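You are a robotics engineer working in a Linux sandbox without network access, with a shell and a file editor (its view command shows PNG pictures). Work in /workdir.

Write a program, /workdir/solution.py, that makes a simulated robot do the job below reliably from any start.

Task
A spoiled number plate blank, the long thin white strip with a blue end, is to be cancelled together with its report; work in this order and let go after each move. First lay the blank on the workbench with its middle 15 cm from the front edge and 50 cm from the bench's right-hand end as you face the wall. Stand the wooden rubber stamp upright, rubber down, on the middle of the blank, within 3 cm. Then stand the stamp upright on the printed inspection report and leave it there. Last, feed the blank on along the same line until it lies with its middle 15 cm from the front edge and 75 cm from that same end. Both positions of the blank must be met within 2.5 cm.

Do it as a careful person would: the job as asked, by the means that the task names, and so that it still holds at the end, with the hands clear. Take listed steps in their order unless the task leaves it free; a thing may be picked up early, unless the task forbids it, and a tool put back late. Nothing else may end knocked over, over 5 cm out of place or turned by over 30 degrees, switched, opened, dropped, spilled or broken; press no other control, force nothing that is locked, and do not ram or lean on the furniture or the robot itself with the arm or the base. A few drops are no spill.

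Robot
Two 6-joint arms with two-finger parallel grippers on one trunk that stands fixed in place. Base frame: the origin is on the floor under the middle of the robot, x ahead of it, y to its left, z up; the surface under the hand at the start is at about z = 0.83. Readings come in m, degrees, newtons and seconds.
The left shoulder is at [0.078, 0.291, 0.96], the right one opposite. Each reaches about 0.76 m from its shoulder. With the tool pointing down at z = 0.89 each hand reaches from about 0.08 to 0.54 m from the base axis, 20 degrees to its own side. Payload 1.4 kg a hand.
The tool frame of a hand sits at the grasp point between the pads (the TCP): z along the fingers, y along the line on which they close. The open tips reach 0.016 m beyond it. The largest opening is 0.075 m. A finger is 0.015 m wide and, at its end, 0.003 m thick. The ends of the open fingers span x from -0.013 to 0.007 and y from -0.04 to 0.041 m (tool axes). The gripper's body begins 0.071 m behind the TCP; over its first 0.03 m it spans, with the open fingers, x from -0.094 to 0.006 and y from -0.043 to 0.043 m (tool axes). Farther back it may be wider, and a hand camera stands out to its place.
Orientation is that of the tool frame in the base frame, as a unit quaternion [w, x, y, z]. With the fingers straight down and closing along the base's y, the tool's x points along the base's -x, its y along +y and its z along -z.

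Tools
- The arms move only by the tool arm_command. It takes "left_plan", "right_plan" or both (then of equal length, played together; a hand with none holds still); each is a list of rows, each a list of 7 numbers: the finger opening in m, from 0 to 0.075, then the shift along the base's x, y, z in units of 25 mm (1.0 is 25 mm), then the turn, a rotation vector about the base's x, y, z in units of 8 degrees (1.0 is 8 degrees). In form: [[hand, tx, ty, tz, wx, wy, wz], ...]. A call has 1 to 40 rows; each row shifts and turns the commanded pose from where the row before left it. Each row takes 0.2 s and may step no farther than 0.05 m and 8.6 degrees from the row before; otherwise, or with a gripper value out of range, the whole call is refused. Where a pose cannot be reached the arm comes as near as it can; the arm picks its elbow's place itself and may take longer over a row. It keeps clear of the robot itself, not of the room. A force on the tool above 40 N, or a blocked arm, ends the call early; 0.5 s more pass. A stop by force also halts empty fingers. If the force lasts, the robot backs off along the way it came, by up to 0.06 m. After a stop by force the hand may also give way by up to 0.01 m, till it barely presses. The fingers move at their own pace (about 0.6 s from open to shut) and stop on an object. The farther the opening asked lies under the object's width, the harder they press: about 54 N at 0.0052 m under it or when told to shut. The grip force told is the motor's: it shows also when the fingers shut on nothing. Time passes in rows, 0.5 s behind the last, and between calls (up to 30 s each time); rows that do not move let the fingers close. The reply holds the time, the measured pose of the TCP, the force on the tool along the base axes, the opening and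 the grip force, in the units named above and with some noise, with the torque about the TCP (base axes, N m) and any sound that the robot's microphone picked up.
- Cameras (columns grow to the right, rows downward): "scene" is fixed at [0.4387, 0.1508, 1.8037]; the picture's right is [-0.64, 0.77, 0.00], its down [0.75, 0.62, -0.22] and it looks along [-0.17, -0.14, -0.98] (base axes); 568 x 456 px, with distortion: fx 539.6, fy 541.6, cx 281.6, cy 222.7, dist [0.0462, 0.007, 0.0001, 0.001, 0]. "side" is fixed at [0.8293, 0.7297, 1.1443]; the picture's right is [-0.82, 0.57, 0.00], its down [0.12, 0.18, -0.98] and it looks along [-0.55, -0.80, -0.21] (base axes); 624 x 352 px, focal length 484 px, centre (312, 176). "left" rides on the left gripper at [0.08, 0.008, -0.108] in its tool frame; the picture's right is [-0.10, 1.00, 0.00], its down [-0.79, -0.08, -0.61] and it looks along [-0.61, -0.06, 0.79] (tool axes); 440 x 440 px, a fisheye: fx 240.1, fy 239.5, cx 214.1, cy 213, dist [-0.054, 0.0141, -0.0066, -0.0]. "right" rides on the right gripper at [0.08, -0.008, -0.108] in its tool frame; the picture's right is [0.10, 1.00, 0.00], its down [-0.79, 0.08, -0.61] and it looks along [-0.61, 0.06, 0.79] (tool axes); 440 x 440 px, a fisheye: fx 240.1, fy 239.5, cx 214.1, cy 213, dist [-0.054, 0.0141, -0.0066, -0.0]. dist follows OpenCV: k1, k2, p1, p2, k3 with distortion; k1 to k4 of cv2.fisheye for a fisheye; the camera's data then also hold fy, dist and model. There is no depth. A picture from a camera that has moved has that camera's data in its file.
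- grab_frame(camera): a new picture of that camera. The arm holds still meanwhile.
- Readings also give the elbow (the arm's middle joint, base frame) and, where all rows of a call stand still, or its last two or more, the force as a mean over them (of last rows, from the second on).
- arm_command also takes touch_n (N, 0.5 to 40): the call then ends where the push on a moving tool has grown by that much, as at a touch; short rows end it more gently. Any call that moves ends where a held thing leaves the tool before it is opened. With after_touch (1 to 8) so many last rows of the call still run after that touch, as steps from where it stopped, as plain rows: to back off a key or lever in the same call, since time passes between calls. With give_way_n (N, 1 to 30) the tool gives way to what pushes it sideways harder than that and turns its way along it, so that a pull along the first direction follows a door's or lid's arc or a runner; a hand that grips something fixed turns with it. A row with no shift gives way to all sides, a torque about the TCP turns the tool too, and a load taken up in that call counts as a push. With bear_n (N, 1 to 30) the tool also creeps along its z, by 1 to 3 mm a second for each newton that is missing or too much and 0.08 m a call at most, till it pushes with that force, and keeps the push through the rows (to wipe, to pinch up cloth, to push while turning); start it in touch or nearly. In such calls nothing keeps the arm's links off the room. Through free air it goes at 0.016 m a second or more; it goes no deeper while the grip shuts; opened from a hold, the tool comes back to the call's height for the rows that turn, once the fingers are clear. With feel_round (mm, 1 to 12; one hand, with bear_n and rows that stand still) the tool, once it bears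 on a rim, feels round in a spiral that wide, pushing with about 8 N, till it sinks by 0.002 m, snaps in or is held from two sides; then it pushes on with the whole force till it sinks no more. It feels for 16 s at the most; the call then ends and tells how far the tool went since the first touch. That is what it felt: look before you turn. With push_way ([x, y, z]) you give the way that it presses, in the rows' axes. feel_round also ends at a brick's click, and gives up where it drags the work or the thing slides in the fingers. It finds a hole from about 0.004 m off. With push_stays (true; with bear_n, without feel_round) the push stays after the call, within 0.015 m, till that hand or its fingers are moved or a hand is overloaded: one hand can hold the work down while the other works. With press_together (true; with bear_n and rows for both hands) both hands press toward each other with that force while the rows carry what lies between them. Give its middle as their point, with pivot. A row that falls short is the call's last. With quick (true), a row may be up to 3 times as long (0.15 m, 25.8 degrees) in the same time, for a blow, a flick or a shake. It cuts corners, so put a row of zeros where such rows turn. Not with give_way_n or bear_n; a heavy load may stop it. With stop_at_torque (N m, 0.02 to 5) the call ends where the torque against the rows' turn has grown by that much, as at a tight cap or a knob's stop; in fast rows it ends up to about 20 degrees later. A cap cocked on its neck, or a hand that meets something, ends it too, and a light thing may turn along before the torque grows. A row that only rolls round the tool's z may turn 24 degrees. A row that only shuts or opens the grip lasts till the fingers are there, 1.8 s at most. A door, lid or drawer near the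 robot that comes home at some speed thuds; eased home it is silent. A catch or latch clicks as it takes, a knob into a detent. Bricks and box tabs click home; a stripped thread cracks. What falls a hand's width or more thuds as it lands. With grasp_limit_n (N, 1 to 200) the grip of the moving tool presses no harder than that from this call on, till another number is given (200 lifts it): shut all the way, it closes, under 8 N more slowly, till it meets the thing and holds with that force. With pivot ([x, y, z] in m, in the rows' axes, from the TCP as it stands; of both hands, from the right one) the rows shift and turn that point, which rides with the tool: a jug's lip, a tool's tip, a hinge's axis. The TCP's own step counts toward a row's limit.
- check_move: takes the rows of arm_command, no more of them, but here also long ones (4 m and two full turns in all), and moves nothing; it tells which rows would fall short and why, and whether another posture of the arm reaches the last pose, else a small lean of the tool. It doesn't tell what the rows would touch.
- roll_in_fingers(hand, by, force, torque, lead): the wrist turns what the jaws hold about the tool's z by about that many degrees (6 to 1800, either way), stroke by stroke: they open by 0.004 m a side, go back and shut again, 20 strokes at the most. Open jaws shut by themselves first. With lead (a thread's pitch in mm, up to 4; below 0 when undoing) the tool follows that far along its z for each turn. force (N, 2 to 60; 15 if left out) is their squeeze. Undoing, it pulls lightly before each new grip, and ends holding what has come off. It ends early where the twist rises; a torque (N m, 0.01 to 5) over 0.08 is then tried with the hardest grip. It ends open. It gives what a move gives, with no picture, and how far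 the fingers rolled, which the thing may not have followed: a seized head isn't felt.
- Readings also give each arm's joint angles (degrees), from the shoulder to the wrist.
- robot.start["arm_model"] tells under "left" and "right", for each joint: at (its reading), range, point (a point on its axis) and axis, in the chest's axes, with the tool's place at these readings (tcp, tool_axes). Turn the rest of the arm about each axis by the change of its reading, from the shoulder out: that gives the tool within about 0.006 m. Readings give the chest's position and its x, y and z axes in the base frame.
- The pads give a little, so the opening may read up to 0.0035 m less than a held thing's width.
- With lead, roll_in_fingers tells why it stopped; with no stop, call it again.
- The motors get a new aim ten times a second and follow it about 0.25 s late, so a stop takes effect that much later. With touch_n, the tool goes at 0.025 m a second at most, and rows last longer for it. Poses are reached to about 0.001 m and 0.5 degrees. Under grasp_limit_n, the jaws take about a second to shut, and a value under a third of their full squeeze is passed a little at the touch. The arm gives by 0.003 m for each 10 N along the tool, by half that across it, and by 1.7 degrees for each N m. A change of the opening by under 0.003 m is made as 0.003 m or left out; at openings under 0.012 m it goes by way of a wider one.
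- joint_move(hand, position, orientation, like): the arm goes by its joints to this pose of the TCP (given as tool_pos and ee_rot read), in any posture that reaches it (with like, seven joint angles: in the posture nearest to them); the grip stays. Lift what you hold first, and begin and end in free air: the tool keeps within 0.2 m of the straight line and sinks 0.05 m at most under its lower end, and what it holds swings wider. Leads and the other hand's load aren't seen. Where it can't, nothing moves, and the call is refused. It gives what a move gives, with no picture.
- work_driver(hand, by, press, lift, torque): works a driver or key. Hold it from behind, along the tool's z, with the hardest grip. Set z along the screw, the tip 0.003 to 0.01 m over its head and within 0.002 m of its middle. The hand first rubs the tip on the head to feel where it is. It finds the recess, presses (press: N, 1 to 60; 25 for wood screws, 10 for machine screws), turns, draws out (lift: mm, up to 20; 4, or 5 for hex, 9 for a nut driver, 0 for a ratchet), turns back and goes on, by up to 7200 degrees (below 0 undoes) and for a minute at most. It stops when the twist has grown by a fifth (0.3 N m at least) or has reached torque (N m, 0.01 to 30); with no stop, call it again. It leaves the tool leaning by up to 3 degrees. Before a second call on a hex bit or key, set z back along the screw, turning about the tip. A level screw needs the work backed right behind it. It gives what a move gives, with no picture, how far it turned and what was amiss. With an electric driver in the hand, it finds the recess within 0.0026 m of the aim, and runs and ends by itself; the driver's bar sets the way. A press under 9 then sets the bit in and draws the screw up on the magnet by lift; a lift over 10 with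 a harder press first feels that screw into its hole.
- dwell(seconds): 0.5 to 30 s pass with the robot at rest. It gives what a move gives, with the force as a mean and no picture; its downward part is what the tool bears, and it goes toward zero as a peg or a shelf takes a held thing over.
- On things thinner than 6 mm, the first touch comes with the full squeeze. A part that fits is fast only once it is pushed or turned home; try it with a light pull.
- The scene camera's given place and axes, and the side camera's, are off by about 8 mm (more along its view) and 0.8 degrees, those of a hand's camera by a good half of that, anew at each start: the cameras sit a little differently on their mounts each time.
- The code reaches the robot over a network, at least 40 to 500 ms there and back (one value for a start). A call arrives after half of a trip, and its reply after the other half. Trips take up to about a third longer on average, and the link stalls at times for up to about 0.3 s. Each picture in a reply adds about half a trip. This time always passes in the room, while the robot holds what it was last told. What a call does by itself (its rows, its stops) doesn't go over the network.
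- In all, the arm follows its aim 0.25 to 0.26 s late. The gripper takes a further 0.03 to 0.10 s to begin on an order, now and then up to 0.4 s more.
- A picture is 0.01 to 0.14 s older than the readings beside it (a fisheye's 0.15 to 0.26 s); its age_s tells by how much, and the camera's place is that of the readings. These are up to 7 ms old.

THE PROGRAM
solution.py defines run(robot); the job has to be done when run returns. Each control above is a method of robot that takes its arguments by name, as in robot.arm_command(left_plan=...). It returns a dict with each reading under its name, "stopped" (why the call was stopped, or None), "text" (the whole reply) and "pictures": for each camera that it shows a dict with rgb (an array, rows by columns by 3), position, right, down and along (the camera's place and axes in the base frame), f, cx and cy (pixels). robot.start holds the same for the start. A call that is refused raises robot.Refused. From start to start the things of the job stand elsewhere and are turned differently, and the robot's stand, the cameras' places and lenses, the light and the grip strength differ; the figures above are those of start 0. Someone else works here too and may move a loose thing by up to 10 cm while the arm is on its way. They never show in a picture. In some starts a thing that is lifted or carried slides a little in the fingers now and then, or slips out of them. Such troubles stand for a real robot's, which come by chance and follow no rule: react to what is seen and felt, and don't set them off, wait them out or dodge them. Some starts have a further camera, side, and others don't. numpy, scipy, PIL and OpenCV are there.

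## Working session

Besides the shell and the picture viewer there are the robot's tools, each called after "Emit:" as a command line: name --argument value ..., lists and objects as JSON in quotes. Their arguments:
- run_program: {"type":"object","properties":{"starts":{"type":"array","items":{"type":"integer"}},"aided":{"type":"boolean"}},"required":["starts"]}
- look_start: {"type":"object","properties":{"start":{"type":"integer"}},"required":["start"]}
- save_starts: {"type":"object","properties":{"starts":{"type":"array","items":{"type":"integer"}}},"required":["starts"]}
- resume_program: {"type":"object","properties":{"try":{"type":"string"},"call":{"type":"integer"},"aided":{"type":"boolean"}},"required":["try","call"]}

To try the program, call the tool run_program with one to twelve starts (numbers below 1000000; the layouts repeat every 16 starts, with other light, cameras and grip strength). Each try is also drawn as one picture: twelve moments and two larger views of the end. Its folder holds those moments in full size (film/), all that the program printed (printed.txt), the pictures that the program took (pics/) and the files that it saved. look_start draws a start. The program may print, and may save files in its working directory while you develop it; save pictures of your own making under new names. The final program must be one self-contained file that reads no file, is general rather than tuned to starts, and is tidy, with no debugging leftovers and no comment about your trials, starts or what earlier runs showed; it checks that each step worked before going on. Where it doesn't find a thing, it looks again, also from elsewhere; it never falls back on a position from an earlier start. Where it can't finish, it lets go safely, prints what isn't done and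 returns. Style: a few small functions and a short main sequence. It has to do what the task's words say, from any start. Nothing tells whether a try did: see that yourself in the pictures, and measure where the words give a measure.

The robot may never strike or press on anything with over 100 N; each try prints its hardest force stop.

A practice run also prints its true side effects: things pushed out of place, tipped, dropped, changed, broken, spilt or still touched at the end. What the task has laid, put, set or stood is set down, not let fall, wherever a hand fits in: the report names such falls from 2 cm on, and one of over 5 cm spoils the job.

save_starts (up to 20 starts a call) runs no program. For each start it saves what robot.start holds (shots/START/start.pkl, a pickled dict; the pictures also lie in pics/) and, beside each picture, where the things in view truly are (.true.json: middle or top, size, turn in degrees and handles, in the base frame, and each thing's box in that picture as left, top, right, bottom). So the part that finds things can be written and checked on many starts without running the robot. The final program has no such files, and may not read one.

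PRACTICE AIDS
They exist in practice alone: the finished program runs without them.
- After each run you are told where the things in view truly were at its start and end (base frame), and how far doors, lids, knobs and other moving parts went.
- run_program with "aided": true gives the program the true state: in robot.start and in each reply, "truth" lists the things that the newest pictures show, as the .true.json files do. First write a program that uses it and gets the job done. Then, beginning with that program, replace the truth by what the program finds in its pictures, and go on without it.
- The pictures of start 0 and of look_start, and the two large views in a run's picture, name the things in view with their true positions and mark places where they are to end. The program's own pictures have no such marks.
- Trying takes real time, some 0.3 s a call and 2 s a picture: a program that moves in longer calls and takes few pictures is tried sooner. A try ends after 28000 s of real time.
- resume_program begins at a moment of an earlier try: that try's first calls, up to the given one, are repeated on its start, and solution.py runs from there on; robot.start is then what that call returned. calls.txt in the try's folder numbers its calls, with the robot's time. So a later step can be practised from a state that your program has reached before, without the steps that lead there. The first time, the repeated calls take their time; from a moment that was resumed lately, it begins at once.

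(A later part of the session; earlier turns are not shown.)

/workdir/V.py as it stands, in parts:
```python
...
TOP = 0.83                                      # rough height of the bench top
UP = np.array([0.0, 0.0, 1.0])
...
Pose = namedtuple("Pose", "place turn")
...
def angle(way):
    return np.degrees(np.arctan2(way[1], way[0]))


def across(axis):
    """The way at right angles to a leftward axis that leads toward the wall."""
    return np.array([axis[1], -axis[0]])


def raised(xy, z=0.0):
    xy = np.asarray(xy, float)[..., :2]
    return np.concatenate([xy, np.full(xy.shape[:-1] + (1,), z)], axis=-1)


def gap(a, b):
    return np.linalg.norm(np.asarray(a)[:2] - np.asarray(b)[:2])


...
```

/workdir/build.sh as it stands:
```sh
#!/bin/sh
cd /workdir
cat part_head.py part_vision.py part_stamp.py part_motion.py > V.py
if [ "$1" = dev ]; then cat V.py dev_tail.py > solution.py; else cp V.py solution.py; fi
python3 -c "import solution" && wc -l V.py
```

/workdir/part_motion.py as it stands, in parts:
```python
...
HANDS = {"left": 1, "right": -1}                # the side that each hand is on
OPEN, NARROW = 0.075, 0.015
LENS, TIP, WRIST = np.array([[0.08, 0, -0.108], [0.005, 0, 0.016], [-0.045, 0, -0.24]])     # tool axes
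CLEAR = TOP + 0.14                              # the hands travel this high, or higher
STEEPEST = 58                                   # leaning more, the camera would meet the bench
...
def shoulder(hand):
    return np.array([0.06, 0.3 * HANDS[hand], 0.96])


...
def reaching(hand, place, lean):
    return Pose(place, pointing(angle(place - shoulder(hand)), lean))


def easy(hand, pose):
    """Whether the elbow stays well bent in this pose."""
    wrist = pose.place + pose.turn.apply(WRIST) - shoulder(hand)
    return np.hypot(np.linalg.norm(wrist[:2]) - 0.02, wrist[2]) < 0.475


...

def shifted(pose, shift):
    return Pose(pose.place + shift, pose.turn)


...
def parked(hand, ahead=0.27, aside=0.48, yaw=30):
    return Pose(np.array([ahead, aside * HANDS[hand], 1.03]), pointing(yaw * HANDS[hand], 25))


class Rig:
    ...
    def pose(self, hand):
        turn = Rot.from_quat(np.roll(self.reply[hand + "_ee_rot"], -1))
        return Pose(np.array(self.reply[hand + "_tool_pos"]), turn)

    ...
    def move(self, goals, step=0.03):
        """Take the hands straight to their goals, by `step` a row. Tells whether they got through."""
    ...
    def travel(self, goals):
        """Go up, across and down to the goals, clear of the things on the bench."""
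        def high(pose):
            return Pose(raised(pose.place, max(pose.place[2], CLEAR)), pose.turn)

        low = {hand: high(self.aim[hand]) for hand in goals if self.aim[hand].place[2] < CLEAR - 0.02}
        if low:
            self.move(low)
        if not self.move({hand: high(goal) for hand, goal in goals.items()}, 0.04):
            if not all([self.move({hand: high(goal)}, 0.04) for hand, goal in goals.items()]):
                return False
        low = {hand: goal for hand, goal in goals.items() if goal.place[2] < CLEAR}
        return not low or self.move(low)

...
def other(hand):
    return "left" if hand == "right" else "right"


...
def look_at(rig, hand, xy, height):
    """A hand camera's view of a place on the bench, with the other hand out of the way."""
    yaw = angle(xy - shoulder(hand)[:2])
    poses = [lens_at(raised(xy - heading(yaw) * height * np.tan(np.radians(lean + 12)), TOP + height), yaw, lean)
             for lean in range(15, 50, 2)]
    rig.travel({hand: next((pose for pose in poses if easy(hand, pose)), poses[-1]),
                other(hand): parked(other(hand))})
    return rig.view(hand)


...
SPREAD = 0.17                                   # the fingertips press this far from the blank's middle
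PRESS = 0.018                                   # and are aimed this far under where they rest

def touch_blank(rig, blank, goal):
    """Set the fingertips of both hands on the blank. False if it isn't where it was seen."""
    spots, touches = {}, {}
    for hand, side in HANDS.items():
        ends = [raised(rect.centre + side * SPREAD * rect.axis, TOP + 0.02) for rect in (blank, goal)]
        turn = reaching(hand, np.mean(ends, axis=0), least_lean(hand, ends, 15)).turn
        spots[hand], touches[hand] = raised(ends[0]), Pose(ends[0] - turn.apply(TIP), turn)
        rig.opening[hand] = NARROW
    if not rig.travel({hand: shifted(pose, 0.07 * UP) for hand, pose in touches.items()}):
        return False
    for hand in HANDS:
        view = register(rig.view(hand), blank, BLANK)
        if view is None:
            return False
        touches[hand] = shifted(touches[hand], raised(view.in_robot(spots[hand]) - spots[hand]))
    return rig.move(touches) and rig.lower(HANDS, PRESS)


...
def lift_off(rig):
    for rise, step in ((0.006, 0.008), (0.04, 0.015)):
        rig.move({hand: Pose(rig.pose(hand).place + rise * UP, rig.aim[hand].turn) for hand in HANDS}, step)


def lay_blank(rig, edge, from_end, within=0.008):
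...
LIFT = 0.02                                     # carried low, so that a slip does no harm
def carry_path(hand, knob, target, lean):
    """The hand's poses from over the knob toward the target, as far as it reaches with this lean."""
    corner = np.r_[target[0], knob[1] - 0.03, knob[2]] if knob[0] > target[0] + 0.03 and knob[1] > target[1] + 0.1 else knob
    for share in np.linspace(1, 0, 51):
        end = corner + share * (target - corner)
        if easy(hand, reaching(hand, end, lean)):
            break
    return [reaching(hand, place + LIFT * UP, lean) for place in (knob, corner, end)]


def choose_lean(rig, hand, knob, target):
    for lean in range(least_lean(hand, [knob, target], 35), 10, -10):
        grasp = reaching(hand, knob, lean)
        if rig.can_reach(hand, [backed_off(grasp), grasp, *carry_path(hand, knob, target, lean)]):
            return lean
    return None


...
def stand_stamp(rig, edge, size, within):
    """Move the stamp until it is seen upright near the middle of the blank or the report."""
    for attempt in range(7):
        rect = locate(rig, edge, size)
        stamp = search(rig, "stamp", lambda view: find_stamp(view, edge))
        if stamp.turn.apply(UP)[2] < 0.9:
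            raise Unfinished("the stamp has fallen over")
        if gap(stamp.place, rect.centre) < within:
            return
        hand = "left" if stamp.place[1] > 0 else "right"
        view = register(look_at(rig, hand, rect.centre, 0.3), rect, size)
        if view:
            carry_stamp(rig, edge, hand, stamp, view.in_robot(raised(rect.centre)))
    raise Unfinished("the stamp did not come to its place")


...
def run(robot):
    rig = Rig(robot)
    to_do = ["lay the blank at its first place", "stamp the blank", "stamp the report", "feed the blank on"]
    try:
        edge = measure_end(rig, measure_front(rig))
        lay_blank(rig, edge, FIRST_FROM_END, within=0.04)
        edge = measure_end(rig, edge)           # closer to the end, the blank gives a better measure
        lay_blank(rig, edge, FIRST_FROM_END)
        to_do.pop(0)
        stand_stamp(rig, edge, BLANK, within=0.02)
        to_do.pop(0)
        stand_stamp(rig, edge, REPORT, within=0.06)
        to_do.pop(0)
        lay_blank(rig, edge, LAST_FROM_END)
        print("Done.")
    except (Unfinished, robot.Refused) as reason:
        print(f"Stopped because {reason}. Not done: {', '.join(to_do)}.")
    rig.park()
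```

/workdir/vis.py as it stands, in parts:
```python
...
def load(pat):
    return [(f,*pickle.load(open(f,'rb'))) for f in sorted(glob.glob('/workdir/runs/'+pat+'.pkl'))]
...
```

Emit:
run_program --starts '[16,17]' --aided true

```text
start 16: the program ran to its end; ended at 199 s after 164 calls; force stops 0; side effects: none; picture: runs/009_start16/film.png
truly, at the start (base frame, m): plate blank middle [0.378, -0.01, 0.831], turned -90.0 degrees; workbench top top [0.655, 0.1, 0.83], turned -90.0 degrees; rubber stamp middle [0.384, 0.311, 0.869], turned -90.0 degrees; report sheet middle [0.68, -0.12, 0.83], its own corners [[0.572, -0.267, 0.83], [0.782, -0.27, 0.831], [0.788, 0.027, 0.831], [0.578, 0.03, 0.83]], 100% lying open; workbench drawer lock middle [0.332, 0.172, 0.69], turned to 90.0 degrees (shut 0.0, open 90.0); pen middle [0.595, 0.15, 0.834], turned -85.0 degrees; workbench right drawer middle [0.51, -0.125, 0.654], slid to 0.0 (shut 0.0, open 0.44); diagnostic adapter middle [0.69, 0.17, 0.855], turned -82.0 degrees
truly, at the end (base frame, m): plate blank middle [0.445, 0.055, 0.831], turned -91.0 degrees; workbench top top [0.655, 0.1, 0.83], turned -90.0 degrees; rubber stamp middle [0.679, -0.11, 0.869], turned -141.0 degrees; report sheet middle [0.68, -0.12, 0.83], its own corners [[0.572, -0.267, 0.83], [0.782, -0.27, 0.831], [0.788, 0.027, 0.831], [0.578, 0.03, 0.83]], 100% lying open; knee pad middle [0.12, 0.775, 0.855]; computer power key middle [0.642, -0.445, 0.989], slid to -0.0 (shut 0.0, open 0.004); socket middle [0.62, -0.57, 0.849], turned -90.0 degrees; tread gauge middle [0.614, 0.61, 0.836], turned -60.0 degrees; socket middle [0.62, -0.63, 0.849], turned -70.0 degrees; workbench left drawer middle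 [0.51, 0.462, 0.654], slid to 0.0 (shut 0.0, open 0.44); spanner middle [0.052, 0.603, 0.644], turned -2.0 degrees
truly, parts that move: workbench drawer lock turns from 0 (shut) to 90 (open) degrees: 90 at the start, 90 to 90 on the way, 90 at the end; workbench right drawer slides from 0 (shut) to 440 (open) mm: 0 at the start, 0 to 0 on the way, 0 at the end; computer power key slides from 0 (shut) to 4 (open) mm: -0 at the start, -0 to -0 on the way, -0 at the end; workbench left drawer slides from 0 (shut) to 440 (open) mm: 0 at the start, 0 to 0 on the way, 0 at the end; sanitiser pump slides from 0 (shut) to 13 (open) mm: -0 at the start, -0 to -0 on the way, -0 at the end; remote power key slides from 0 (shut) to 4 (open) mm: -0 at the start, -0 to -0 on the way, -0 at the end; workbench right door turns from 0 (shut) to 105 (open) degrees: 0 at the start, 0 to 0 on the way, 0 at the end
Done.

start 17: the program ran to its end; ended at 210 s after 172 calls; force stops 0; side effects: none; picture: runs/009_start17/film.png
truly, at the start (base frame, m): plate blank middle [0.528, -0.04, 0.831], turned -90.0 degrees; workbench top top [0.705, 0.15, 0.83], turned -90.0 degrees; rubber stamp middle [0.522, 0.398, 0.869], turned -90.0 degrees; report sheet middle [0.73, -0.07, 0.83], its own corners [[0.622, -0.217, 0.83], [0.832, -0.22, 0.831], [0.838, 0.076, 0.831], [0.628, 0.08, 0.83]], 100% lying open; workbench drawer lock middle [0.382, 0.222, 0.69], turned to 90.0 degrees (shut 0.0, open 90.0); pen middle [0.645, 0.2, 0.834], turned -85.0 degrees; computer power key middle [0.692, -0.395, 0.989], slid to -0.0 (shut 0.0, open 0.004); socket middle [0.67, -0.52, 0.849], turned -90.0 degrees; socket middle [0.67, -0.58, 0.849], turned -70.0 degrees
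truly, at the end (base frame, m): plate blank middle [0.49, 0.095, 0.831], turned -90.0 degrees; workbench top top [0.705, 0.15, 0.83], turned -90.0 degrees; rubber stamp middle [0.682, -0.094, 0.869], turned -145.0 degrees; report sheet middle [0.731, -0.07, 0.83], its own corners [[0.623, -0.217, 0.83], [0.833, -0.22, 0.831], [0.838, 0.077, 0.831], [0.628, 0.08, 0.83]], 100% lying open; knee pad middle [0.17, 0.825, 0.855]; computer power key middle [0.692, -0.395, 0.989], slid to -0.0 (shut 0.0, open 0.004); socket middle [0.67, -0.52, 0.849], turned -90.0 degrees; socket middle [0.67, -0.58, 0.849], turned -70.0 degrees
truly, parts that move: workbench drawer lock turns from 0 (shut) to 90 (open) degrees: 90 at the start, 90 to 90 on the way, 90 at the end; computer power key slides from 0 (shut) to 4 (open) mm: -0 at the start, -0 to -0 on the way, -0 at the end; workbench right drawer slides from 0 (shut) to 440 (open) mm: 0 at the start, 0 to 0 on the way, 0 at the end; sanitiser pump slides from 0 (shut) to 13 (open) mm: -0 at the start, -0 to -0 on the way, -0 at the end; remote power key slides from 0 (shut) to 4 (open) mm: -0 at the start, -0 to -0 on the way, -0 at the end; workbench right door turns from 0 (shut) to 105 (open) degrees: 0 at the start, 0 to 0 on the way, 0 at the end
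Done.
```

```bash
cd /workdir; grep -v "^    [lr] " runs/009_start16/log.txt | grep -v PIC | cut -c1-190; echo; grep -h "RESULT\|!!\|SHORT" runs/009_start17/log.txt | cut -c1-190
```

```text
measure_front -> Edge([ 0.2937 -0.0069],90.0) 
locate -> Rect([0.3809 0.0017],89.9) [0.378, -0.01, 0.831]
register -> View [-7. -5. 31.]
measure_end -> Edge([ 0.2942 -0.6732],90.0) 
locate -> Rect([0.381  0.0018],89.9) [0.378, -0.01, 0.831]
register -> View [ -2. -12.  -4.]
register -> View [ -8. -12.  21.]
touch_blank -> True 
      TRUE plate blank [0.414, -0.072, 0.831] -90.0 0
      TRUE plate blank [0.434, -0.15, 0.831] -89.0 0
      TRUE plate blank [0.441, -0.187, 0.831] -89.0 0
drag_blank -> None 
locate -> Rect([ 0.444  -0.1748],90.7) [0.441, -0.187, 0.831]
lay_blank -> None RESULT blank from front/end [0.151 0.513] stamp-blank [-0.057  0.498] stamp-report [-0.296  0.431]
locate -> Rect([ 0.444  -0.1748],90.7) [0.441, -0.187, 0.831]
register -> View [-9. -5. 19.]
measure_end -> Edge([ 0.2942 -0.685 ],90.0) 
locate -> Rect([ 0.444  -0.1748],90.7) [0.441, -0.187, 0.831]
register -> View [ 3. -8.  7.]
register -> View [ -5. -12.  20.]
touch_blank -> True 
      TRUE plate blank [0.445, -0.198, 0.831] -89.0 0
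drag_blank -> None 
  !! left hand out of reach, approached as far as the arm can: row 3 (row 3: joint 4 at its end (1 is at the shoulder); short by 0.009 m and 0.0 degrees)
locate -> Rect([ 0.4464 -0.1877],90.4) [0.444, -0.199, 0.831]
lay_blank -> None RESULT blank from front/end [0.154 0.501] stamp-blank [-0.06  0.51] stamp-report [-0.296  0.431]
locate -> Rect([ 0.4465 -0.1877],90.4) [0.444, -0.199, 0.831]
find_stamp -> Pose([0.387  0.3225 0.    ],[-89.   0.   0.]) [0.384, 0.311, 0.869]
register -> View [-20.   3. -18.]
find_stamp -> Pose([0.3749 0.3043 0.0012],[97.  0.  0.]) [0.384, 0.311, 0.869]
  check every row is in reach
choose_lean -> 44 
find_stamp -> Pose([ 0.3746  0.3032 -0.0094],[97.  0.  0.]) [0.384, 0.311, 0.869]
      TRUE rubber stamp [0.403, 0.308, 0.869] -90.0 0
carry_stamp -> None 
locate -> Rect([ 0.4465 -0.1877],90.4) [0.444, -0.199, 0.831]
find_stamp -> Pose([0.4061 0.3188 0.    ],[-89.   0.   0.]) [0.403, 0.308, 0.869]
register -> View [-20.   1. -17.]
find_stamp -> Pose([0.3936 0.3036 0.0012],[96.  0.  0.]) [0.403, 0.308, 0.869]
  check every row is in reach
choose_lean -> 44 
find_stamp -> Pose([ 0.3958  0.2992 -0.0104],[98.  0.  0.]) [0.403, 0.308, 0.869]
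      TRUE rubber stamp [0.403, 0.299, 0.869] -90.0 0
      TRUE rubber stamp [0.397, 0.3, 0.877] -90.0 1
      TRUE rubber stamp [0.403, 0.3, 0.889] -90.0 1
      TRUE rubber stamp [0.401, 0.3, 0.884] -90.0 1
      TRUE rubber stamp [0.429, -0.196, 0.884] -142.0 1
      TRUE rubber stamp [0.43, -0.202, 0.888] -142.0 1
      TRUE rubber stamp [0.431, -0.203, 0.873] -142.0 1
      TRUE rubber stamp [0.435, -0.209, 0.871] -142.0 2
carry_stamp -> None 
locate -> Rect([ 0.4465 -0.1877],90.4) [0.444, -0.199, 0.831]
find_stamp -> Pose([ 0.4395 -0.1996  0.    ],[42.  0.  0.]) [0.437, -0.211, 0.87]
stand_stamp -> None RESULT blank from front/end [0.154 0.501] stamp-blank [-0.007 -0.012] stamp-report [-0.243 -0.091]
locate -> Rect([ 0.6837 -0.1098],88.6) [0.68, -0.12, 0.83]
find_stamp -> Pose([ 0.4395 -0.1999  0.    ],[43.  0.  0.]) [0.437, -0.211, 0.87]
register -> View [-17.  -6.  10.]
find_stamp -> Pose([ 0.4326 -0.2136 -0.0002],[-146.    0.    0.]) [0.437, -0.211, 0.87]
  check every row is in reach
choose_lean -> 50 
find_stamp -> Pose([ 0.4307 -0.2145  0.0045],[34.  0.  0.]) [0.437, -0.211, 0.87]
      TRUE rubber stamp [0.451, -0.209, 0.87] -144.0 0
      TRUE rubber stamp [0.459, -0.208, 0.87] -145.0 0
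      TRUE rubber stamp [0.467, -0.207, 0.87] -147.0 0
carry_stamp -> None 
locate -> Rect([ 0.6837 -0.1097],88.7) [0.68, -0.12, 0.83]
find_stamp -> Pose([ 0.4699 -0.1951  0.    ],[36.  0.  0.]) [0.467, -0.207, 0.87]
register -> View [-15.  -5.  12.]
find_stamp -> Pose([ 0.4662 -0.209   0.0015],[-151.    0.    0.]) [0.467, -0.207, 0.87]
  check every row is in reach
choose_lean -> 51 
find_stamp -> Pose([ 0.4627 -0.2092  0.0036],[29.  0.  0.]) [0.467, -0.207, 0.87]
      TRUE rubber stamp [0.464, -0.211, 0.885] -145.0 1
      TRUE rubber stamp [0.467, -0.21, 0.89] -145.0 1
      TRUE rubber stamp [0.672, -0.118, 0.895] -141.0 0
      TRUE rubber stamp [0.673, -0.112, 0.889] -140.0 1
      TRUE rubber stamp [0.674, -0.111, 0.874] -140.0 0
carry_stamp -> None 
locate -> Rect([ 0.6836 -0.1097],88.6) [0.68, -0.12, 0.83]
find_stamp -> Pose([ 0.6814 -0.0986  0.    ],[40.  0.  0.]) [0.679, -0.11, 0.869]
stand_stamp -> None RESULT blank from front/end [0.154 0.501] stamp-blank [0.235 0.089] stamp-report [-0.001  0.01 ]
locate -> Rect([ 0.4465 -0.1877],90.4) [0.444, -0.199, 0.831]
register -> View [ 4. -8.  2.]
register -> View [ -4. -14.  21.]
touch_blank -> True 
      TRUE plate blank [0.458, -0.144, 0.831] -90.0 0
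      TRUE plate blank [0.455, -0.064, 0.831] -91.0 0
      TRUE plate blank [0.45, 0.014, 0.831] -92.0 0
      TRUE plate blank [0.445, 0.054, 0.831] -91.0 0
drag_blank -> None 
locate -> Rect([0.4481 0.0664],88.8) [0.445, 0.055, 0.831]
lay_blank -> None RESULT blank from front/end [0.155 0.755] stamp-blank [ 0.234 -0.165] stamp-report [-0.001  0.01 ]

  !! left hand out of reach, approached as far as the arm can: row 2 (row 2: the arm can't take that pose from this posture; short by 0.019 m and 0.0 degrees)
    l 28.5 [0.5005 0.0134 0.97  ] err [ -0.   0. -39.] 0.7 F [-3.7, 2.3, 0.9] w 0.0149 SHORT
    r 28.5 [ 0.5007 -0.3218  0.97  ] err [ -3.   0. -30.] 1.0 F [-2.2, 0.2, -2.9] w 0.0154 SHORT
lay_blank -> None RESULT blank from front/end [0.151 0.507] stamp-blank [0.031 0.541] stamp-report [-0.208  0.468]
lay_blank -> None RESULT blank from front/end [0.151 0.507] stamp-blank [0.031 0.541] stamp-report [-0.208  0.468]
stand_stamp -> None RESULT blank from front/end [0.151 0.507] stamp-blank [0.012 0.009] stamp-report [-0.227 -0.064]
stand_stamp -> None RESULT blank from front/end [0.151 0.507] stamp-blank [0.191 0.049] stamp-report [-0.049 -0.024]
  !! right hand out of reach, approached as far as the arm can: row 3 (row 3: joint 4 at its end (1 is at the shoulder); short by 0.011 m and 0.0 degrees)
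    l 205.1 [0.4955 0.272  0.97  ] err [  2.  -2. -11.] 1.5 F [-3.8, 0.6, -3.4] w 0.0149 SHORT
    r 205.1 [ 0.4992 -0.0613  0.97  ] err [ -0.   0. -11.] 1.5 F [-4.8, -2.7, 0.0] w 0.0149 SHORT
lay_blank -> None RESULT blank from front/end [0.15  0.745] stamp-blank [ 0.192 -0.189] stamp-report [-0.049 -0.024]
```

View /workdir/runs/009_start17/film.png

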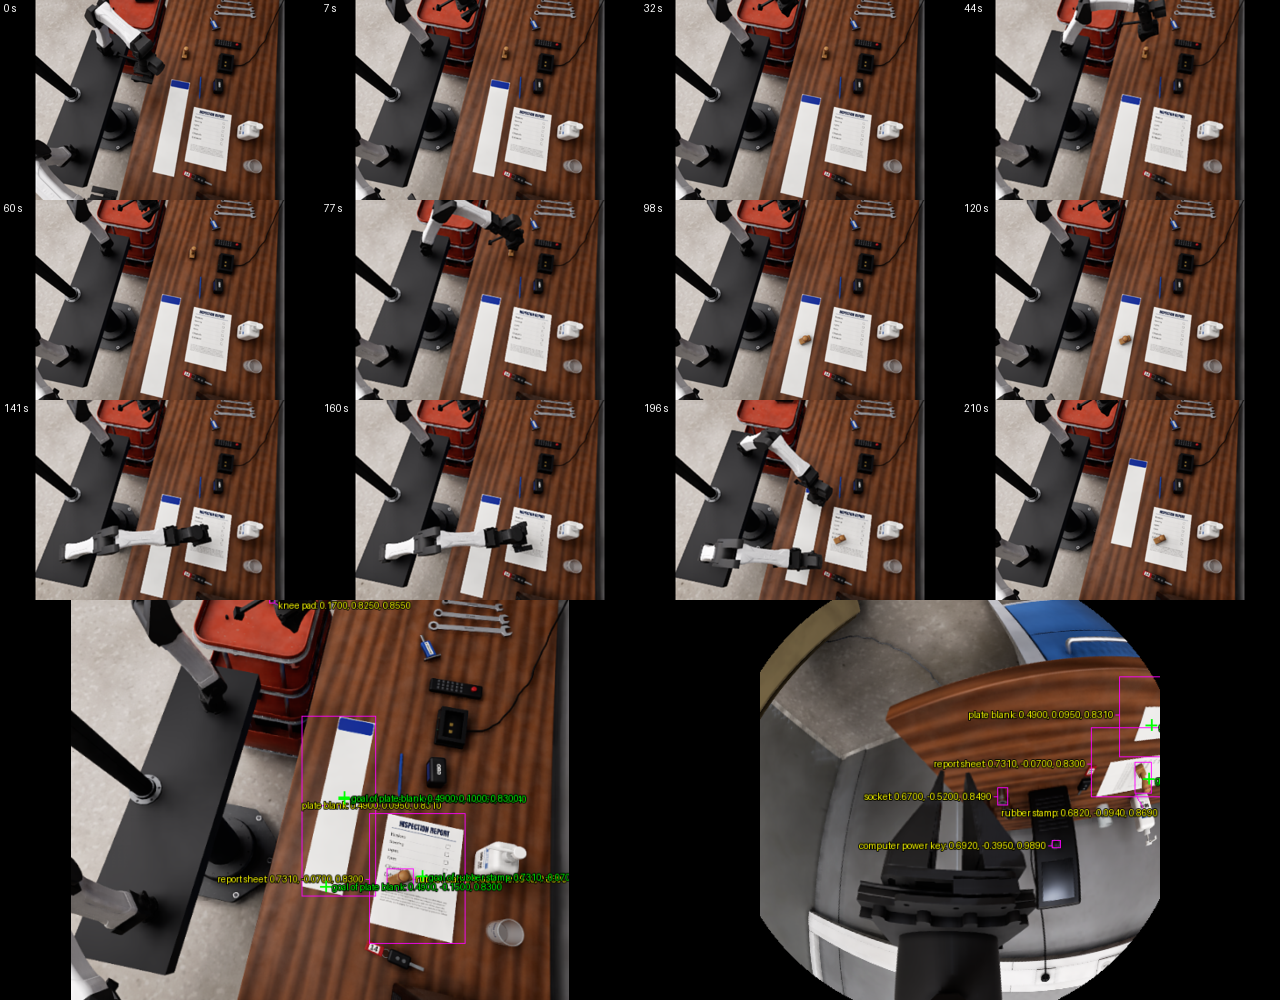

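```bash
cd /workdir && cat kin.py; python3 -c "
import pickle
d=pickle.load(open('shots/0/start.pkl','rb'))
import pprint; pprint.pprint(d['arm_model']['left'],width=200)"
```

```text
import pickle,numpy as np
from scipy.spatial.transform import Rotation as Rot
from scipy.optimize import least_squares
D=pickle.load(open('/workdir/shots/0/start.pkl','rb'))
CH=np.array(D['chest position'])
def fk(h,q,links=False):
    m=D['arm_model'][h]; R=np.eye(3); t=np.zeros(3); pts=[]
    for i in range(7):
        a=np.array(m['axis'][i]); p=np.array(m['point'][i])
        pts.append(R@p+t+CH)
        if not a.any(): continue
        r=Rot.from_rotvec(a/np.linalg.norm(a)*np.radians(q[i]-m['at'][i])).as_matrix()
        t=R@(p-r@p)+t; R=R@r
    P=R@np.array(m['tcp'])+t+CH; O=R@np.array(m['tool_axes']).T
    return (P,O,pts) if links else (P,O)
def ori(yaw,pitch,roll=0):
    return Rot.from_euler('z',yaw,degrees=True).as_matrix()@Rot.from_euler('y',-pitch,degrees=True).as_matrix()@np.diag([-1,1,-1.])@Rot.from_euler('z',roll,degrees=True).as_matrix()
def ik(h,P,O):
    m=D['arm_model'][h]; idx=[0,1,3,4,5,6]; rg=np.array(m['range'])[idx]
    def f(x):
        q=np.zeros(7); q[idx]=x; p,o=fk(h,q)
        return np.r_[p-P,0.2*Rot.from_matrix(o@O.T).as_rotvec()]
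    r=least_squares(f,np.array(m['at'])[idx],bounds=(rg[:,0],rg[:,1]))
    return np.linalg.norm(r.fun),r.x
if __name__=='__main__':
    print(fk('left',D['left_joint angles']))
    def show(h,P,yaw):
        s=''
        for pitch in (0,15,25,35,45,50,55,60,70):
            e,q=ik(h,np.array(P),ori(yaw,pitch)); s+=f' {pitch}:'+(f'ok({q[2]:.0f})' if e<1e-3 else '--')
        print(h,P,yaw,s)
    for P in [(0.546,-0.118,.846),(0.49,-0.2,.846),(0.49,0.05,.846),(0.49,-0.1,.846),(0.345,-0.084,.846),(0.3,-0.2,.846),(0.4,0.1,.846)]:
        show('right',P,0); show('left',P,0)
    for P in [(0.638,0.26,.893),(0.62,0.41,.893),(0.384,0.311,.893),(0.49,-0.2,.893),(0.39,-0.2,.893),(0.44,-0.15,.893),(0.73,-0.12,.893),(0.73,-0.07,.893),(0.68,-0.07,.893),(0.63,-0.12,.893)]:
        for h,sy in (('left',.3),('right',-.3)):
            if h=='right' and P[1]>0.1: continue
            show(h,P,round(np.degrees(np.arctan2(P[1]-sy,P[0]-0.06))))
{'at': [27.46, 9.33, 0.0, 91.1, 79.85, 89.78, 27.36],
 'axis': [[0.0, 0.0, -1.0], [0.4611, 0.8873, 0.0], [0.0, 0.0, 0.0], [0.4611, 0.8873, 0.0], [0.4611, 0.8873, 0.0], [0.8873, -0.4611, -0.005], [0.0062, 0.0011, 1.0]],
 'point': [[0.06, 0.3, -0.0409], [0.0777, 0.2908, 0.0], [0.0777, 0.2908, 0.0], [0.1157, 0.271, 0.2605], [0.3392, 0.1549, 0.2751], [0.3739, 0.1369, 0.2009], [0.3386, 0.155, 0.1658]],
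 'range': [[-148.0, 173.0], [-88.0, 118.0], [0.0, 0.0], [2.0, 175.0], [-88.0, 88.0], [2.0, 178.0], [-118.0, 118.0]],
 'slides': [False, False, False, False, False, False, False],
 'tcp': [0.2938, 0.155, 0.0351],
 'tool_axes': [[-1.0, 0.0018, 0.0062], [0.0018, 1.0, -0.0011], [-0.0062, -0.0011, -1.0]]}
```

```bash
cd /workdir && python3 - <<'E'
s=open('part_motion.py').read()
def rep(a,b):
    global s
    assert s.count(a)==1,(s.count(a),a)
    s=s.replace(a,b)
a=s.index('def easy');b=s.index('def shifted')
s=s[:a]+'''def lean_of(pose):
    return np.degrees(np.arccos(np.clip(-pose.turn.apply(UP)[2], -1, 1)))


def easy(hand, pose, stretch=0.475):
    """Whether the elbow stays bent in this pose, and the wrist short of its stop."""
    wrist = pose.place + pose.turn.apply(WRIST) - shoulder(hand)
    out = (np.linalg.norm(wrist[:2]) - 0.02, wrist[2])
    forearm = angle(out) - np.degrees(np.arccos(min(1, np.hypot(*out) / ARM)))
    return np.hypot(*out) < stretch and forearm < lean_of(pose) + 6


def first_easy(hand, poses):
    return next((pose for pose in poses if easy(hand, pose)), poses[-1])


def least_lean(hand, places, lowest, most):
    return next((a for a in range(lowest, most) if all(easy(hand, reaching(hand, p, a)) for p in places)), most)


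def aloft(hand, pose):
    """The pose at travelling height, leaning as much more as the arm needs up there."""
    place = raised(pose.place, max(pose.place[2], CLEAR))
    extras = np.arange(0, max(1, STEEPEST - lean_of(pose)), 4)
    return first_easy(hand, [Pose(place, pose.turn * Rot.from_euler("y", -a, degrees=True)) for a in extras])


'''+s[b:]
rep("CLEAR = TOP + 0.14 ","ARM = 0.516                                     # shoulder to wrist, stretched out\nCLEAR = TOP + 0.14 ")
a=s.index('        def high(pose)');b=s.index('        low = {hand: goal for')
s=s[:a]+'''        low = {hand: aloft(hand, self.aim[hand]) for hand in goals if self.aim[hand].place[2] < CLEAR - 0.02}
        if low:
            self.move(low)
        high = {hand: aloft(hand, goal) for hand, goal in goals.items()}
        if not self.move(high, 0.04) and not all([self.move({hand: high[hand]}, 0.04) for hand in high]):
            return False
'''+s[b:]
rep('''    rig.travel({hand: next((pose for pose in poses if easy(hand, pose)), poses[-1]),
                other(hand): parked(other(hand))})''','''    rig.travel({hand: first_easy(hand, poses), other(hand): parked(other(hand))})''')
rep('''        turn = reaching(hand, np.mean(ends, axis=0), least_lean(hand, ends, 15)).turn''','''        lean = least_lean(hand, [*ends, ends[0] + HOVER * UP], 15, 42)
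        turn = reaching(hand, np.mean(ends, axis=0), lean).turn''')
rep("shifted(pose, 0.07 * UP)","shifted(pose, HOVER * UP)")
rep("PRESS = 0.018 ","HOVER = 0.07                                    # they take a last look from this high\nPRESS = 0.018 ")
rep('''rig.aim[hand].turn) for hand in HANDS}, step)
''','''rig.aim[hand].turn) for hand in HANDS}, step)
    rig.opening = dict.fromkeys(HANDS, OPEN)
''')
rep("if easy(hand, reaching(hand, end, lean)):","if easy(hand, reaching(hand, end + LIFT * UP, lean), stretch=0.49):")
rep("least_lean(hand, [knob, target], 35)","least_lean(hand, [knob, target], 35, STEEPEST)")
rep('''        if gap(stamp.place, rect.centre) < within:
''','''        offset = np.array([rect.axis, across(rect.axis)]) @ (stamp.place[:2] - rect.centre)
        if np.linalg.norm(offset / within) < 1:
''')
rep("within=0.02)","within=(0.02, 0.02))")
rep("within=0.06)","within=(0.1, 0.065))")
open('part_motion.py','w').write(s)
E
./build.sh dev; cat > summ.sh <<'E'
#!/bin/sh
for d in /workdir/runs/$1_start*; do echo "== $(basename $d) carries $(grep -c '^carry_stamp' $d/log.txt) drags $(grep -c '^drag_blank' $d/log.txt) $(tail -1 $d/printed.txt)"; grep -h "RESULT\|!!\|SHORT\|-> None $\|False\|left the\|force" $d/log.txt | grep -v "^carry_stamp\|^drag_blank" | sed 's/ -> None RESULT//; s/stamp-blank/s-b/; s/stamp-report/s-r/' | cut -c1-170; done
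E
chmod +x summ.sh
```

```text
689 V.py
```

Emit:
run_program --starts '[18,19,20,21,22,23,24,25]'

```text
start 18: the program ran to its end; ended at 224 s after 169 calls; force stops 0; side effects: none; picture: runs/010_start18/film.png
truly, at the start (base frame, m): plate blank middle [0.391, -0.062, 0.831], turned -90.0 degrees; workbench top top [0.605, 0.1, 0.83], turned -90.0 degrees; rubber stamp middle [0.457, 0.275, 0.869], turned -90.0 degrees; report sheet middle [0.63, -0.12, 0.83], its own corners [[0.522, -0.267, 0.83], [0.732, -0.27, 0.831], [0.738, 0.026, 0.831], [0.528, 0.03, 0.83]], 100% lying open; workbench drawer lock middle [0.282, 0.172, 0.69], turned to 90.0 degrees (shut 0.0, open 90.0); pen middle [0.545, 0.15, 0.834], turned -85.0 degrees; workbench right drawer middle [0.46, -0.125, 0.654], slid to 0.0 (shut 0.0, open 0.44); car key middle [0.596, -0.333, 0.837], turned -10.0 degrees; diagnostic adapter middle [0.64, 0.17, 0.855], turned -82.0 degrees; computer power key middle [0.592, -0.445, 0.989], slid to -0.0 (shut 0.0, open 0.004)
truly, at the end (base frame, m): plate blank middle [0.393, 0.048, 0.831], turned -90.0 degrees; workbench top top [0.605, 0.1, 0.83], turned -90.0 degrees; rubber stamp middle [0.631, -0.114, 0.869], turned -145.0 degrees; report sheet middle [0.63, -0.12, 0.83], its own corners [[0.522, -0.267, 0.83], [0.732, -0.271, 0.831], [0.738, 0.026, 0.831], [0.528, 0.03, 0.83]], 100% lying open; socket middle [0.57, -0.57, 0.849], turned -90.0 degrees; tread gauge middle [0.564, 0.61, 0.836], turned -60.0 degrees; socket middle [0.57, -0.63, 0.849], turned -70.0 degrees; car key middle [0.596, -0.333, 0.837], turned -10.0 degrees; socket middle [0.63, -0.57, 0.849], turned -50.0 degrees; socket middle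 [0.63, -0.63, 0.849], turned -30.0 degrees; small computer middle [0.7, -0.445, 0.99], turned -90.0 degrees; remote control middle [0.67, 0.47, 0.838], turned -90.0 degrees
truly, parts that move: workbench drawer lock turns from 0 (shut) to 90 (open) degrees: 90 at the start, 90 to 90 on the way, 90 at the end; workbench right drawer slides from 0 (shut) to 440 (open) mm: 0 at the start, 0 to 0 on the way, 0 at the end; computer power key slides from 0 (shut) to 4 (open) mm: -0 at the start, -0 to -0 on the way, -0 at the end; workbench left drawer slides from 0 (shut) to 440 (open) mm: 0 at the start, 0 to 0 on the way, 0 at the end; sanitiser pump slides from 0 (shut) to 13 (open) mm: -0 at the start, -0 to -0 on the way, -0 at the end; remote power key slides from 0 (shut) to 4 (open) mm: -0 at the start, -0 to -0 on the way, -0 at the end
Done.

start 19: the program ran to its end; ended at 142 s after 100 calls; force stops 0; side effects: none; picture: runs/010_start19/film.png
truly, at the start (base frame, m): plate blank middle [0.472, -0.074, 0.831], turned -90.0 degrees; workbench top top [0.655, 0.15, 0.83], turned -90.0 degrees; rubber stamp middle [0.511, 0.258, 0.869], turned -90.0 degrees; report sheet middle [0.68, -0.07, 0.83], its own corners [[0.572, -0.217, 0.83], [0.782, -0.22, 0.831], [0.788, 0.076, 0.831], [0.578, 0.08, 0.83]], 100% lying open; workbench drawer lock middle [0.332, 0.222, 0.69], turned to 90.0 degrees (shut 0.0, open 90.0); pen middle [0.595, 0.2, 0.834], turned -85.0 degrees; workbench right drawer middle [0.51, -0.075, 0.654], slid to 0.0 (shut 0.0, open 0.44); car key middle [0.646, -0.283, 0.837], turned -10.0 degrees; diagnostic adapter middle [0.69, 0.22, 0.855], turned -82.0 degrees; computer power key middle [0.642,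 -0.395, 0.989], slid to -0.0 (shut 0.0, open 0.004)
truly, at the end (base frame, m): plate blank middle [0.442, 0.108, 0.831], turned -91.0 degrees; workbench top top [0.655, 0.15, 0.83], turned -90.0 degrees; rubber stamp middle [0.684, -0.078, 0.869], turned -133.0 degrees; report sheet middle [0.68, -0.07, 0.83], its own corners [[0.572, -0.217, 0.83], [0.782, -0.22, 0.831], [0.788, 0.077, 0.831], [0.578, 0.08, 0.83]], 100% lying open; computer power key middle [0.642, -0.395, 0.989], slid to -0.0 (shut 0.0, open 0.004); socket middle [0.62, -0.52, 0.849], turned -90.0 degrees; socket middle [0.62, -0.58, 0.849], turned -70.0 degrees; tread gauge middle [0.614, 0.66, 0.836], turned -60.0 degrees; socket middle [0.68, -0.52, 0.849], turned -50.0 degrees
truly, parts that move: workbench drawer lock turns from 0 (shut) to 90 (open) degrees: 90 at the start, 90 to 90 on the way, 90 at the end; workbench right drawer slides from 0 (shut) to 440 (open) mm: 0 at the start, 0 to 0 on the way, 0 at the end; computer power key slides from 0 (shut) to 4 (open) mm: -0 at the start, -0 to -0 on the way, -0 at the end; sanitiser pump slides from 0 (shut) to 13 (open) mm: -0 at the start, -0 to -0 on the way, -0 at the end; remote power key slides from 0 (shut) to 4 (open) mm: -0 at the start, -0 to -0 on the way, -0 at the end; workbench left drawer slides from 0 (shut) to 440 (open) mm: 0 at the start, 0 to 0 on the way, 0 at the end
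Done.

start 20: the program ran to its end; ended at 197 s after 118 calls; force stops 0; side effects: none; picture: runs/010_start20/film.png
truly, at the start (base frame, m): plate blank middle [0.405, -0.027, 0.831], turned -90.0 degrees; workbench top top [0.655, 0.1, 0.83], turned -90.0 degrees; rubber stamp middle [0.533, 0.205, 0.869], turned -90.0 degrees; report sheet middle [0.68, -0.12, 0.83], its own corners [[0.572, -0.267, 0.83], [0.782, -0.27, 0.831], [0.788, 0.026, 0.831], [0.578, 0.03, 0.83]], 100% lying open; workbench drawer lock middle [0.332, 0.172, 0.69], turned to 90.0 degrees (shut 0.0, open 90.0); pen middle [0.595, 0.15, 0.834], turned -85.0 degrees; workbench right drawer middle [0.51, -0.125, 0.654], slid to 0.0 (shut 0.0, open 0.44); car key middle [0.646, -0.333, 0.837], turned -10.0 degrees
truly, at the end (base frame, m): plate blank middle [0.444, 0.054, 0.831], turned -89.0 degrees; workbench top top [0.655, 0.1, 0.83], turned -90.0 degrees; rubber stamp middle [0.674, -0.123, 0.869], turned -128.0 degrees; report sheet middle [0.681, -0.12, 0.83], its own corners [[0.573, -0.266, 0.83], [0.783, -0.27, 0.831], [0.789, 0.027, 0.831], [0.579, 0.031, 0.83]], 100% lying open; computer power key middle [0.642, -0.445, 0.989], slid to -0.0 (shut 0.0, open 0.004); socket middle [0.62, -0.57, 0.849], turned -90.0 degrees; tread gauge middle [0.614, 0.61, 0.836], turned -60.0 degrees; socket middle [0.62, -0.63, 0.849], turned -70.0 degrees
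truly, parts that move: workbench drawer lock turns from 0 (shut) to 90 (open) degrees: 90 at the start, 90 to 90 on the way, 90 at the end; workbench right drawer slides from 0 (shut) to 440 (open) mm: 0 at the start, 0 to 0 on the way, 0 at the end; computer power key slides from 0 (shut) to 4 (open) mm: -0 at the start, -0 to -0 on the way, -0 at the end; workbench left drawer slides from 0 (shut) to 440 (open) mm: 0 at the start, 0 to 0 on the way, 0 at the end; sanitiser pump slides from 0 (shut) to 13 (open) mm: -0 at the start, -0 to -0 on the way, -0 at the end; workbench right door turns from 0 (shut) to 105 (open) degrees: 0 at the start, 0 to 0 on the way, 0 at the end; remote power key slides from 0 (shut) to 4 (open) mm: -0 at the start, -0 to -0 on the way, -0 at the end
Done.

start 21: the program ran to its end; ended at 302 s after 198 calls; force stops 0; side effects: none; picture: runs/010_start21/film.png
truly, at the start (base frame, m): plate blank middle [0.494, -0.041, 0.831], turned -90.0 degrees; workbench top top [0.705, 0.1, 0.83], turned -90.0 degrees; rubber stamp middle [0.507, 0.326, 0.869], turned -90.0 degrees; report sheet middle [0.73, -0.12, 0.83], its own corners [[0.622, -0.267, 0.83], [0.832, -0.27, 0.831], [0.838, 0.026, 0.831], [0.628, 0.03, 0.83]], 100% lying open; workbench drawer lock middle [0.382, 0.172, 0.69], turned to 90.0 degrees (shut 0.0, open 90.0); pen middle [0.645, 0.15, 0.834], turned -85.0 degrees; workbench right drawer middle [0.56, -0.125, 0.654], slid to 0.0 (shut 0.0, open 0.44)
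truly, at the end (base frame, m): plate blank middle [0.494, 0.057, 0.831], turned -90.0 degrees; workbench top top [0.705, 0.1, 0.83], turned -90.0 degrees; rubber stamp middle [0.694, -0.133, 0.869], turned -128.0 degrees; report sheet middle [0.73, -0.12, 0.83], its own corners [[0.622, -0.267, 0.83], [0.832, -0.27, 0.831], [0.838, 0.026, 0.831], [0.628, 0.03, 0.83]], 100% lying open; knee pad middle [0.17, 0.775, 0.855]; spanner middle [0.102, 0.603, 0.644], turned -2.0 degrees; socket middle [0.67, -0.57, 0.849], turned -90.0 degrees
truly, parts that move: workbench drawer lock turns from 0 (shut) to 90 (open) degrees: 90 at the start, 90 to 90 on the way, 90 at the end; workbench right drawer slides from 0 (shut) to 440 (open) mm: 0 at the start, 0 to 0 on the way, 0 at the end; computer power key slides from 0 (shut) to 4 (open) mm: -0 at the start, -0 to -0 on the way, -0 at the end; sanitiser pump slides from 0 (shut) to 13 (open) mm: -0 at the start, -0 to -0 on the way, -0 at the end; remote power key slides from 0 (shut) to 4 (open) mm: -0 at the start, -0 to -0 on the way, -0 at the end; workbench right door turns from 0 (shut) to 105 (open) degrees: 0 at the start, 0 to 0 on the way, 0 at the end
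Done.

start 22: the program ran to its end; ended at 159 s after 122 calls; force stops 0; side effects: none; picture: runs/010_start22/film.png
truly, at the start (base frame, m): plate blank middle [0.546, -0.118, 0.831], turned -90.0 degrees; workbench top top [0.705, 0.1, 0.83], turned -90.0 degrees; rubber stamp middle [0.603, 0.258, 0.869], turned -90.0 degrees; report sheet middle [0.73, -0.12, 0.83], its own corners [[0.622, -0.267, 0.83], [0.832, -0.27, 0.831], [0.838, 0.026, 0.831], [0.628, 0.03, 0.83]], 100% lying open; workbench drawer lock middle [0.382, 0.172, 0.69], turned to 90.0 degrees (shut 0.0, open 90.0); pen middle [0.645, 0.15, 0.834], turned -85.0 degrees; computer power key middle [0.692, -0.445, 0.989], slid to -0.0 (shut 0.0, open 0.004)
truly, at the end (base frame, m): plate blank middle [0.492, 0.059, 0.831], turned -91.0 degrees; workbench top top [0.705, 0.1, 0.83], turned -90.0 degrees; rubber stamp middle [0.703, -0.127, 0.869], turned -131.0 degrees; report sheet middle [0.73, -0.12, 0.83], its own corners [[0.622, -0.267, 0.83], [0.832, -0.27, 0.831], [0.838, 0.026, 0.831], [0.628, 0.03, 0.83]], 100% lying open; valve cap middle [0.0, 0.585, 0.842], turned -90.0 degrees; knee pad middle [0.17, 0.775, 0.855]; computer power key middle [0.692, -0.445, 0.989], slid to -0.0 (shut 0.0, open 0.004); spanner middle [0.102, 0.603, 0.644], turned -2.0 degrees
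truly, parts that move: workbench drawer lock turns from 0 (shut) to 90 (open) degrees: 90 at the start, 90 to 90 on the way, 90 at the end; computer power key slides from 0 (shut) to 4 (open) mm: -0 at the start, -0 to -0 on the way, -0 at the end; workbench right drawer slides from 0 (shut) to 440 (open) mm: 0 at the start, 0 to 0 on the way, 0 at the end; sanitiser pump slides from 0 (shut) to 13 (open) mm: -0 at the start, -0 to -0 on the way, -0 at the end; remote power key slides from 0 (shut) to 4 (open) mm: -0 at the start, -0 to -0 on the way, -0 at the end
Done.

start 23: the program ran to its end; ended at 154 s after 118 calls; force stops 0; side effects: none; picture: runs/010_start23/film.png
truly, at the start (base frame, m): plate blank middle [0.41, -0.076, 0.831], turned -90.0 degrees; workbench top top [0.705, 0.1, 0.83], turned -90.0 degrees; rubber stamp middle [0.497, 0.236, 0.869], turned -90.0 degrees; report sheet middle [0.73, -0.12, 0.83], its own corners [[0.622, -0.267, 0.83], [0.832, -0.27, 0.831], [0.838, 0.026, 0.831], [0.628, 0.03, 0.83]], 100% lying open; workbench drawer lock middle [0.382, 0.172, 0.69], turned to 90.0 degrees (shut 0.0, open 90.0); pen middle [0.645, 0.15, 0.834], turned -85.0 degrees
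truly, at the end (base frame, m): plate blank middle [0.493, 0.052, 0.831], turned -90.0 degrees; workbench top top [0.705, 0.1, 0.83], turned -90.0 degrees; rubber stamp middle [0.714, -0.134, 0.869], turned -130.0 degrees; report sheet middle [0.73, -0.12, 0.83], its own corners [[0.623, -0.267, 0.83], [0.833, -0.27, 0.831], [0.838, 0.027, 0.831], [0.628, 0.03, 0.83]], 100% lying open; computer power key middle [0.692, -0.445, 0.989], slid to -0.0 (shut 0.0, open 0.004)
truly, parts that move: workbench drawer lock turns from 0 (shut) to 90 (open) degrees: 90 at the start, 90 to 90 on the way, 90 at the end; computer power key slides from 0 (shut) to 4 (open) mm: -0 at the start, -0 to -0 on the way, -0 at the end; workbench right drawer slides from 0 (shut) to 440 (open) mm: 0 at the start, 0 to 0 on the way, 0 at the end; workbench left drawer slides from 0 (shut) to 440 (open) mm: 0 at the start, 0 to 0 on the way, 0 at the end; workbench right door turns from 0 (shut) to 105 (open) degrees: 0 at the start, 0 to 0 on the way, 0 at the end; remote power key slides from 0 (shut) to 4 (open) mm: -0 at the start, -0 to -0 on the way, -0 at the end; sanitiser pump slides from 0 (shut) to 13 (open) mm: -0 at the start, -0 to -0 on the way, -0 at the end
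Done.

start 24: the program ran to its end; ended at 214 s after 167 calls; force stops 0; side effects: none; picture: runs/010_start24/film.png
truly, at the start (base frame, m): plate blank middle [0.445, 0.06, 0.831], turned -90.0 degrees; workbench top top [0.705, 0.1, 0.83], turned -90.0 degrees; rubber stamp middle [0.538, 0.372, 0.869], turned -90.0 degrees; report sheet middle [0.73, -0.12, 0.83], its own corners [[0.622, -0.267, 0.83], [0.832, -0.27, 0.831], [0.838, 0.027, 0.831], [0.628, 0.03, 0.83]], 100% lying open; workbench drawer lock middle [0.382, 0.172, 0.69], turned to 90.0 degrees (shut 0.0, open 90.0); pen middle [0.645, 0.15, 0.834], turned -85.0 degrees
truly, at the end (base frame, m): plate blank middle [0.488, 0.051, 0.831], turned -90.0 degrees; workbench top top [0.705, 0.1, 0.83], turned -90.0 degrees; rubber stamp middle [0.707, -0.116, 0.869], turned -145.0 degrees; report sheet middle [0.73, -0.12, 0.83], its own corners [[0.623, -0.267, 0.83], [0.833, -0.27, 0.831], [0.838, 0.027, 0.831], [0.628, 0.03, 0.83]], 100% lying open; valve cap middle [0.0, 0.585, 0.842], turned -90.0 degrees; knee pad middle [0.17, 0.775, 0.855]; computer power key middle [0.692, -0.445, 0.989], slid to -0.0 (shut 0.0, open 0.004); spanner middle [0.102, 0.603, 0.644], turned -2.0 degrees
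truly, parts that move: workbench drawer lock turns from 0 (shut) to 90 (open) degrees: 90 at the start, 90 to 90 on the way, 90 at the end; computer power key slides from 0 (shut) to 4 (open) mm: -0 at the start, -0 to -0 on the way, -0 at the end; workbench right drawer slides from 0 (shut) to 440 (open) mm: 0 at the start, 0 to 0 on the way, 0 at the end; workbench left drawer slides from 0 (shut) to 440 (open) mm: 0 at the start, 0 to 0 on the way, 0 at the end; remote power key slides from 0 (shut) to 4 (open) mm: -0 at the start, -0 to -0 on the way, -0 at the end; workbench right door turns from 0 (shut) to 105 (open) degrees: 0 at the start, 0 to 0 on the way, 0 at the end; sanitiser pump slides from 0 (shut) to 13 (open) mm: -0 at the start, -0 to -0 on the way, -0 at the end
Done.

start 25: the program ran to its end; ended at 243 s after 144 calls; force stops 0; side effects: none; picture: runs/010_start25/film.png
truly, at the start (base frame, m): plate blank middle [0.402, 0.103, 0.831], turned -90.0 degrees; workbench top top [0.655, 0.15, 0.83], turned -90.0 degrees; rubber stamp middle [0.619, 0.409, 0.869], turned -90.0 degrees; report sheet middle [0.68, -0.07, 0.83], its own corners [[0.572, -0.217, 0.83], [0.782, -0.22, 0.831], [0.788, 0.077, 0.831], [0.578, 0.08, 0.83]], 100% lying open; workbench drawer lock middle [0.332, 0.222, 0.69], turned to 90.0 degrees (shut 0.0, open 90.0); pen middle [0.595, 0.2, 0.834], turned -85.0 degrees; diagnostic adapter middle [0.69, 0.22, 0.855], turned -82.0 degrees; workbench right drawer middle [0.51, -0.075, 0.654], slid to 0.0 (shut 0.0, open 0.44); adapter dock middle [0.72, 0.38, 0.846], turned -90.0 degrees
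truly, at the end (base frame, m): plate blank middle [0.445, 0.101, 0.831], turned -90.0 degrees; workbench top top [0.655, 0.15, 0.83], turned -90.0 degrees; rubber stamp middle [0.678, -0.068, 0.869], turned -153.0 degrees; report sheet middle [0.68, -0.07, 0.83], its own corners [[0.572, -0.217, 0.83], [0.782, -0.22, 0.831], [0.788, 0.077, 0.831], [0.578, 0.08, 0.83]], 100% lying open; computer power key middle [0.642, -0.395, 0.989], slid to -0.0 (shut 0.0, open 0.004); socket middle [0.62, -0.52, 0.849], turned -90.0 degrees; socket middle [0.62, -0.58, 0.849], turned -70.0 degrees; knee pad middle [0.12, 0.825, 0.855]; tread gauge middle [0.614, 0.66, 0.836], turned -60.0 degrees
truly, parts that move: workbench drawer lock turns from 0 (shut) to 90 (open) degrees: 90 at the start, 90 to 90 on the way, 90 at the end; workbench right drawer slides from 0 (shut) to 440 (open) mm: 0 at the start, 0 to 0 on the way, 0 at the end; computer power key slides from 0 (shut) to 4 (open) mm: -0 at the start, -0 to -0 on the way, -0 at the end; workbench left drawer slides from 0 (shut) to 440 (open) mm: 0 at the start, 0 to 0 on the way, 0 at the end; sanitiser pump slides from 0 (shut) to 13 (open) mm: -0 at the start, -0 to -0 on the way, -0 at the end; remote power key slides from 0 (shut) to 4 (open) mm: -0 at the start, -0 to -0 on the way, -0 at the end
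Done.
```

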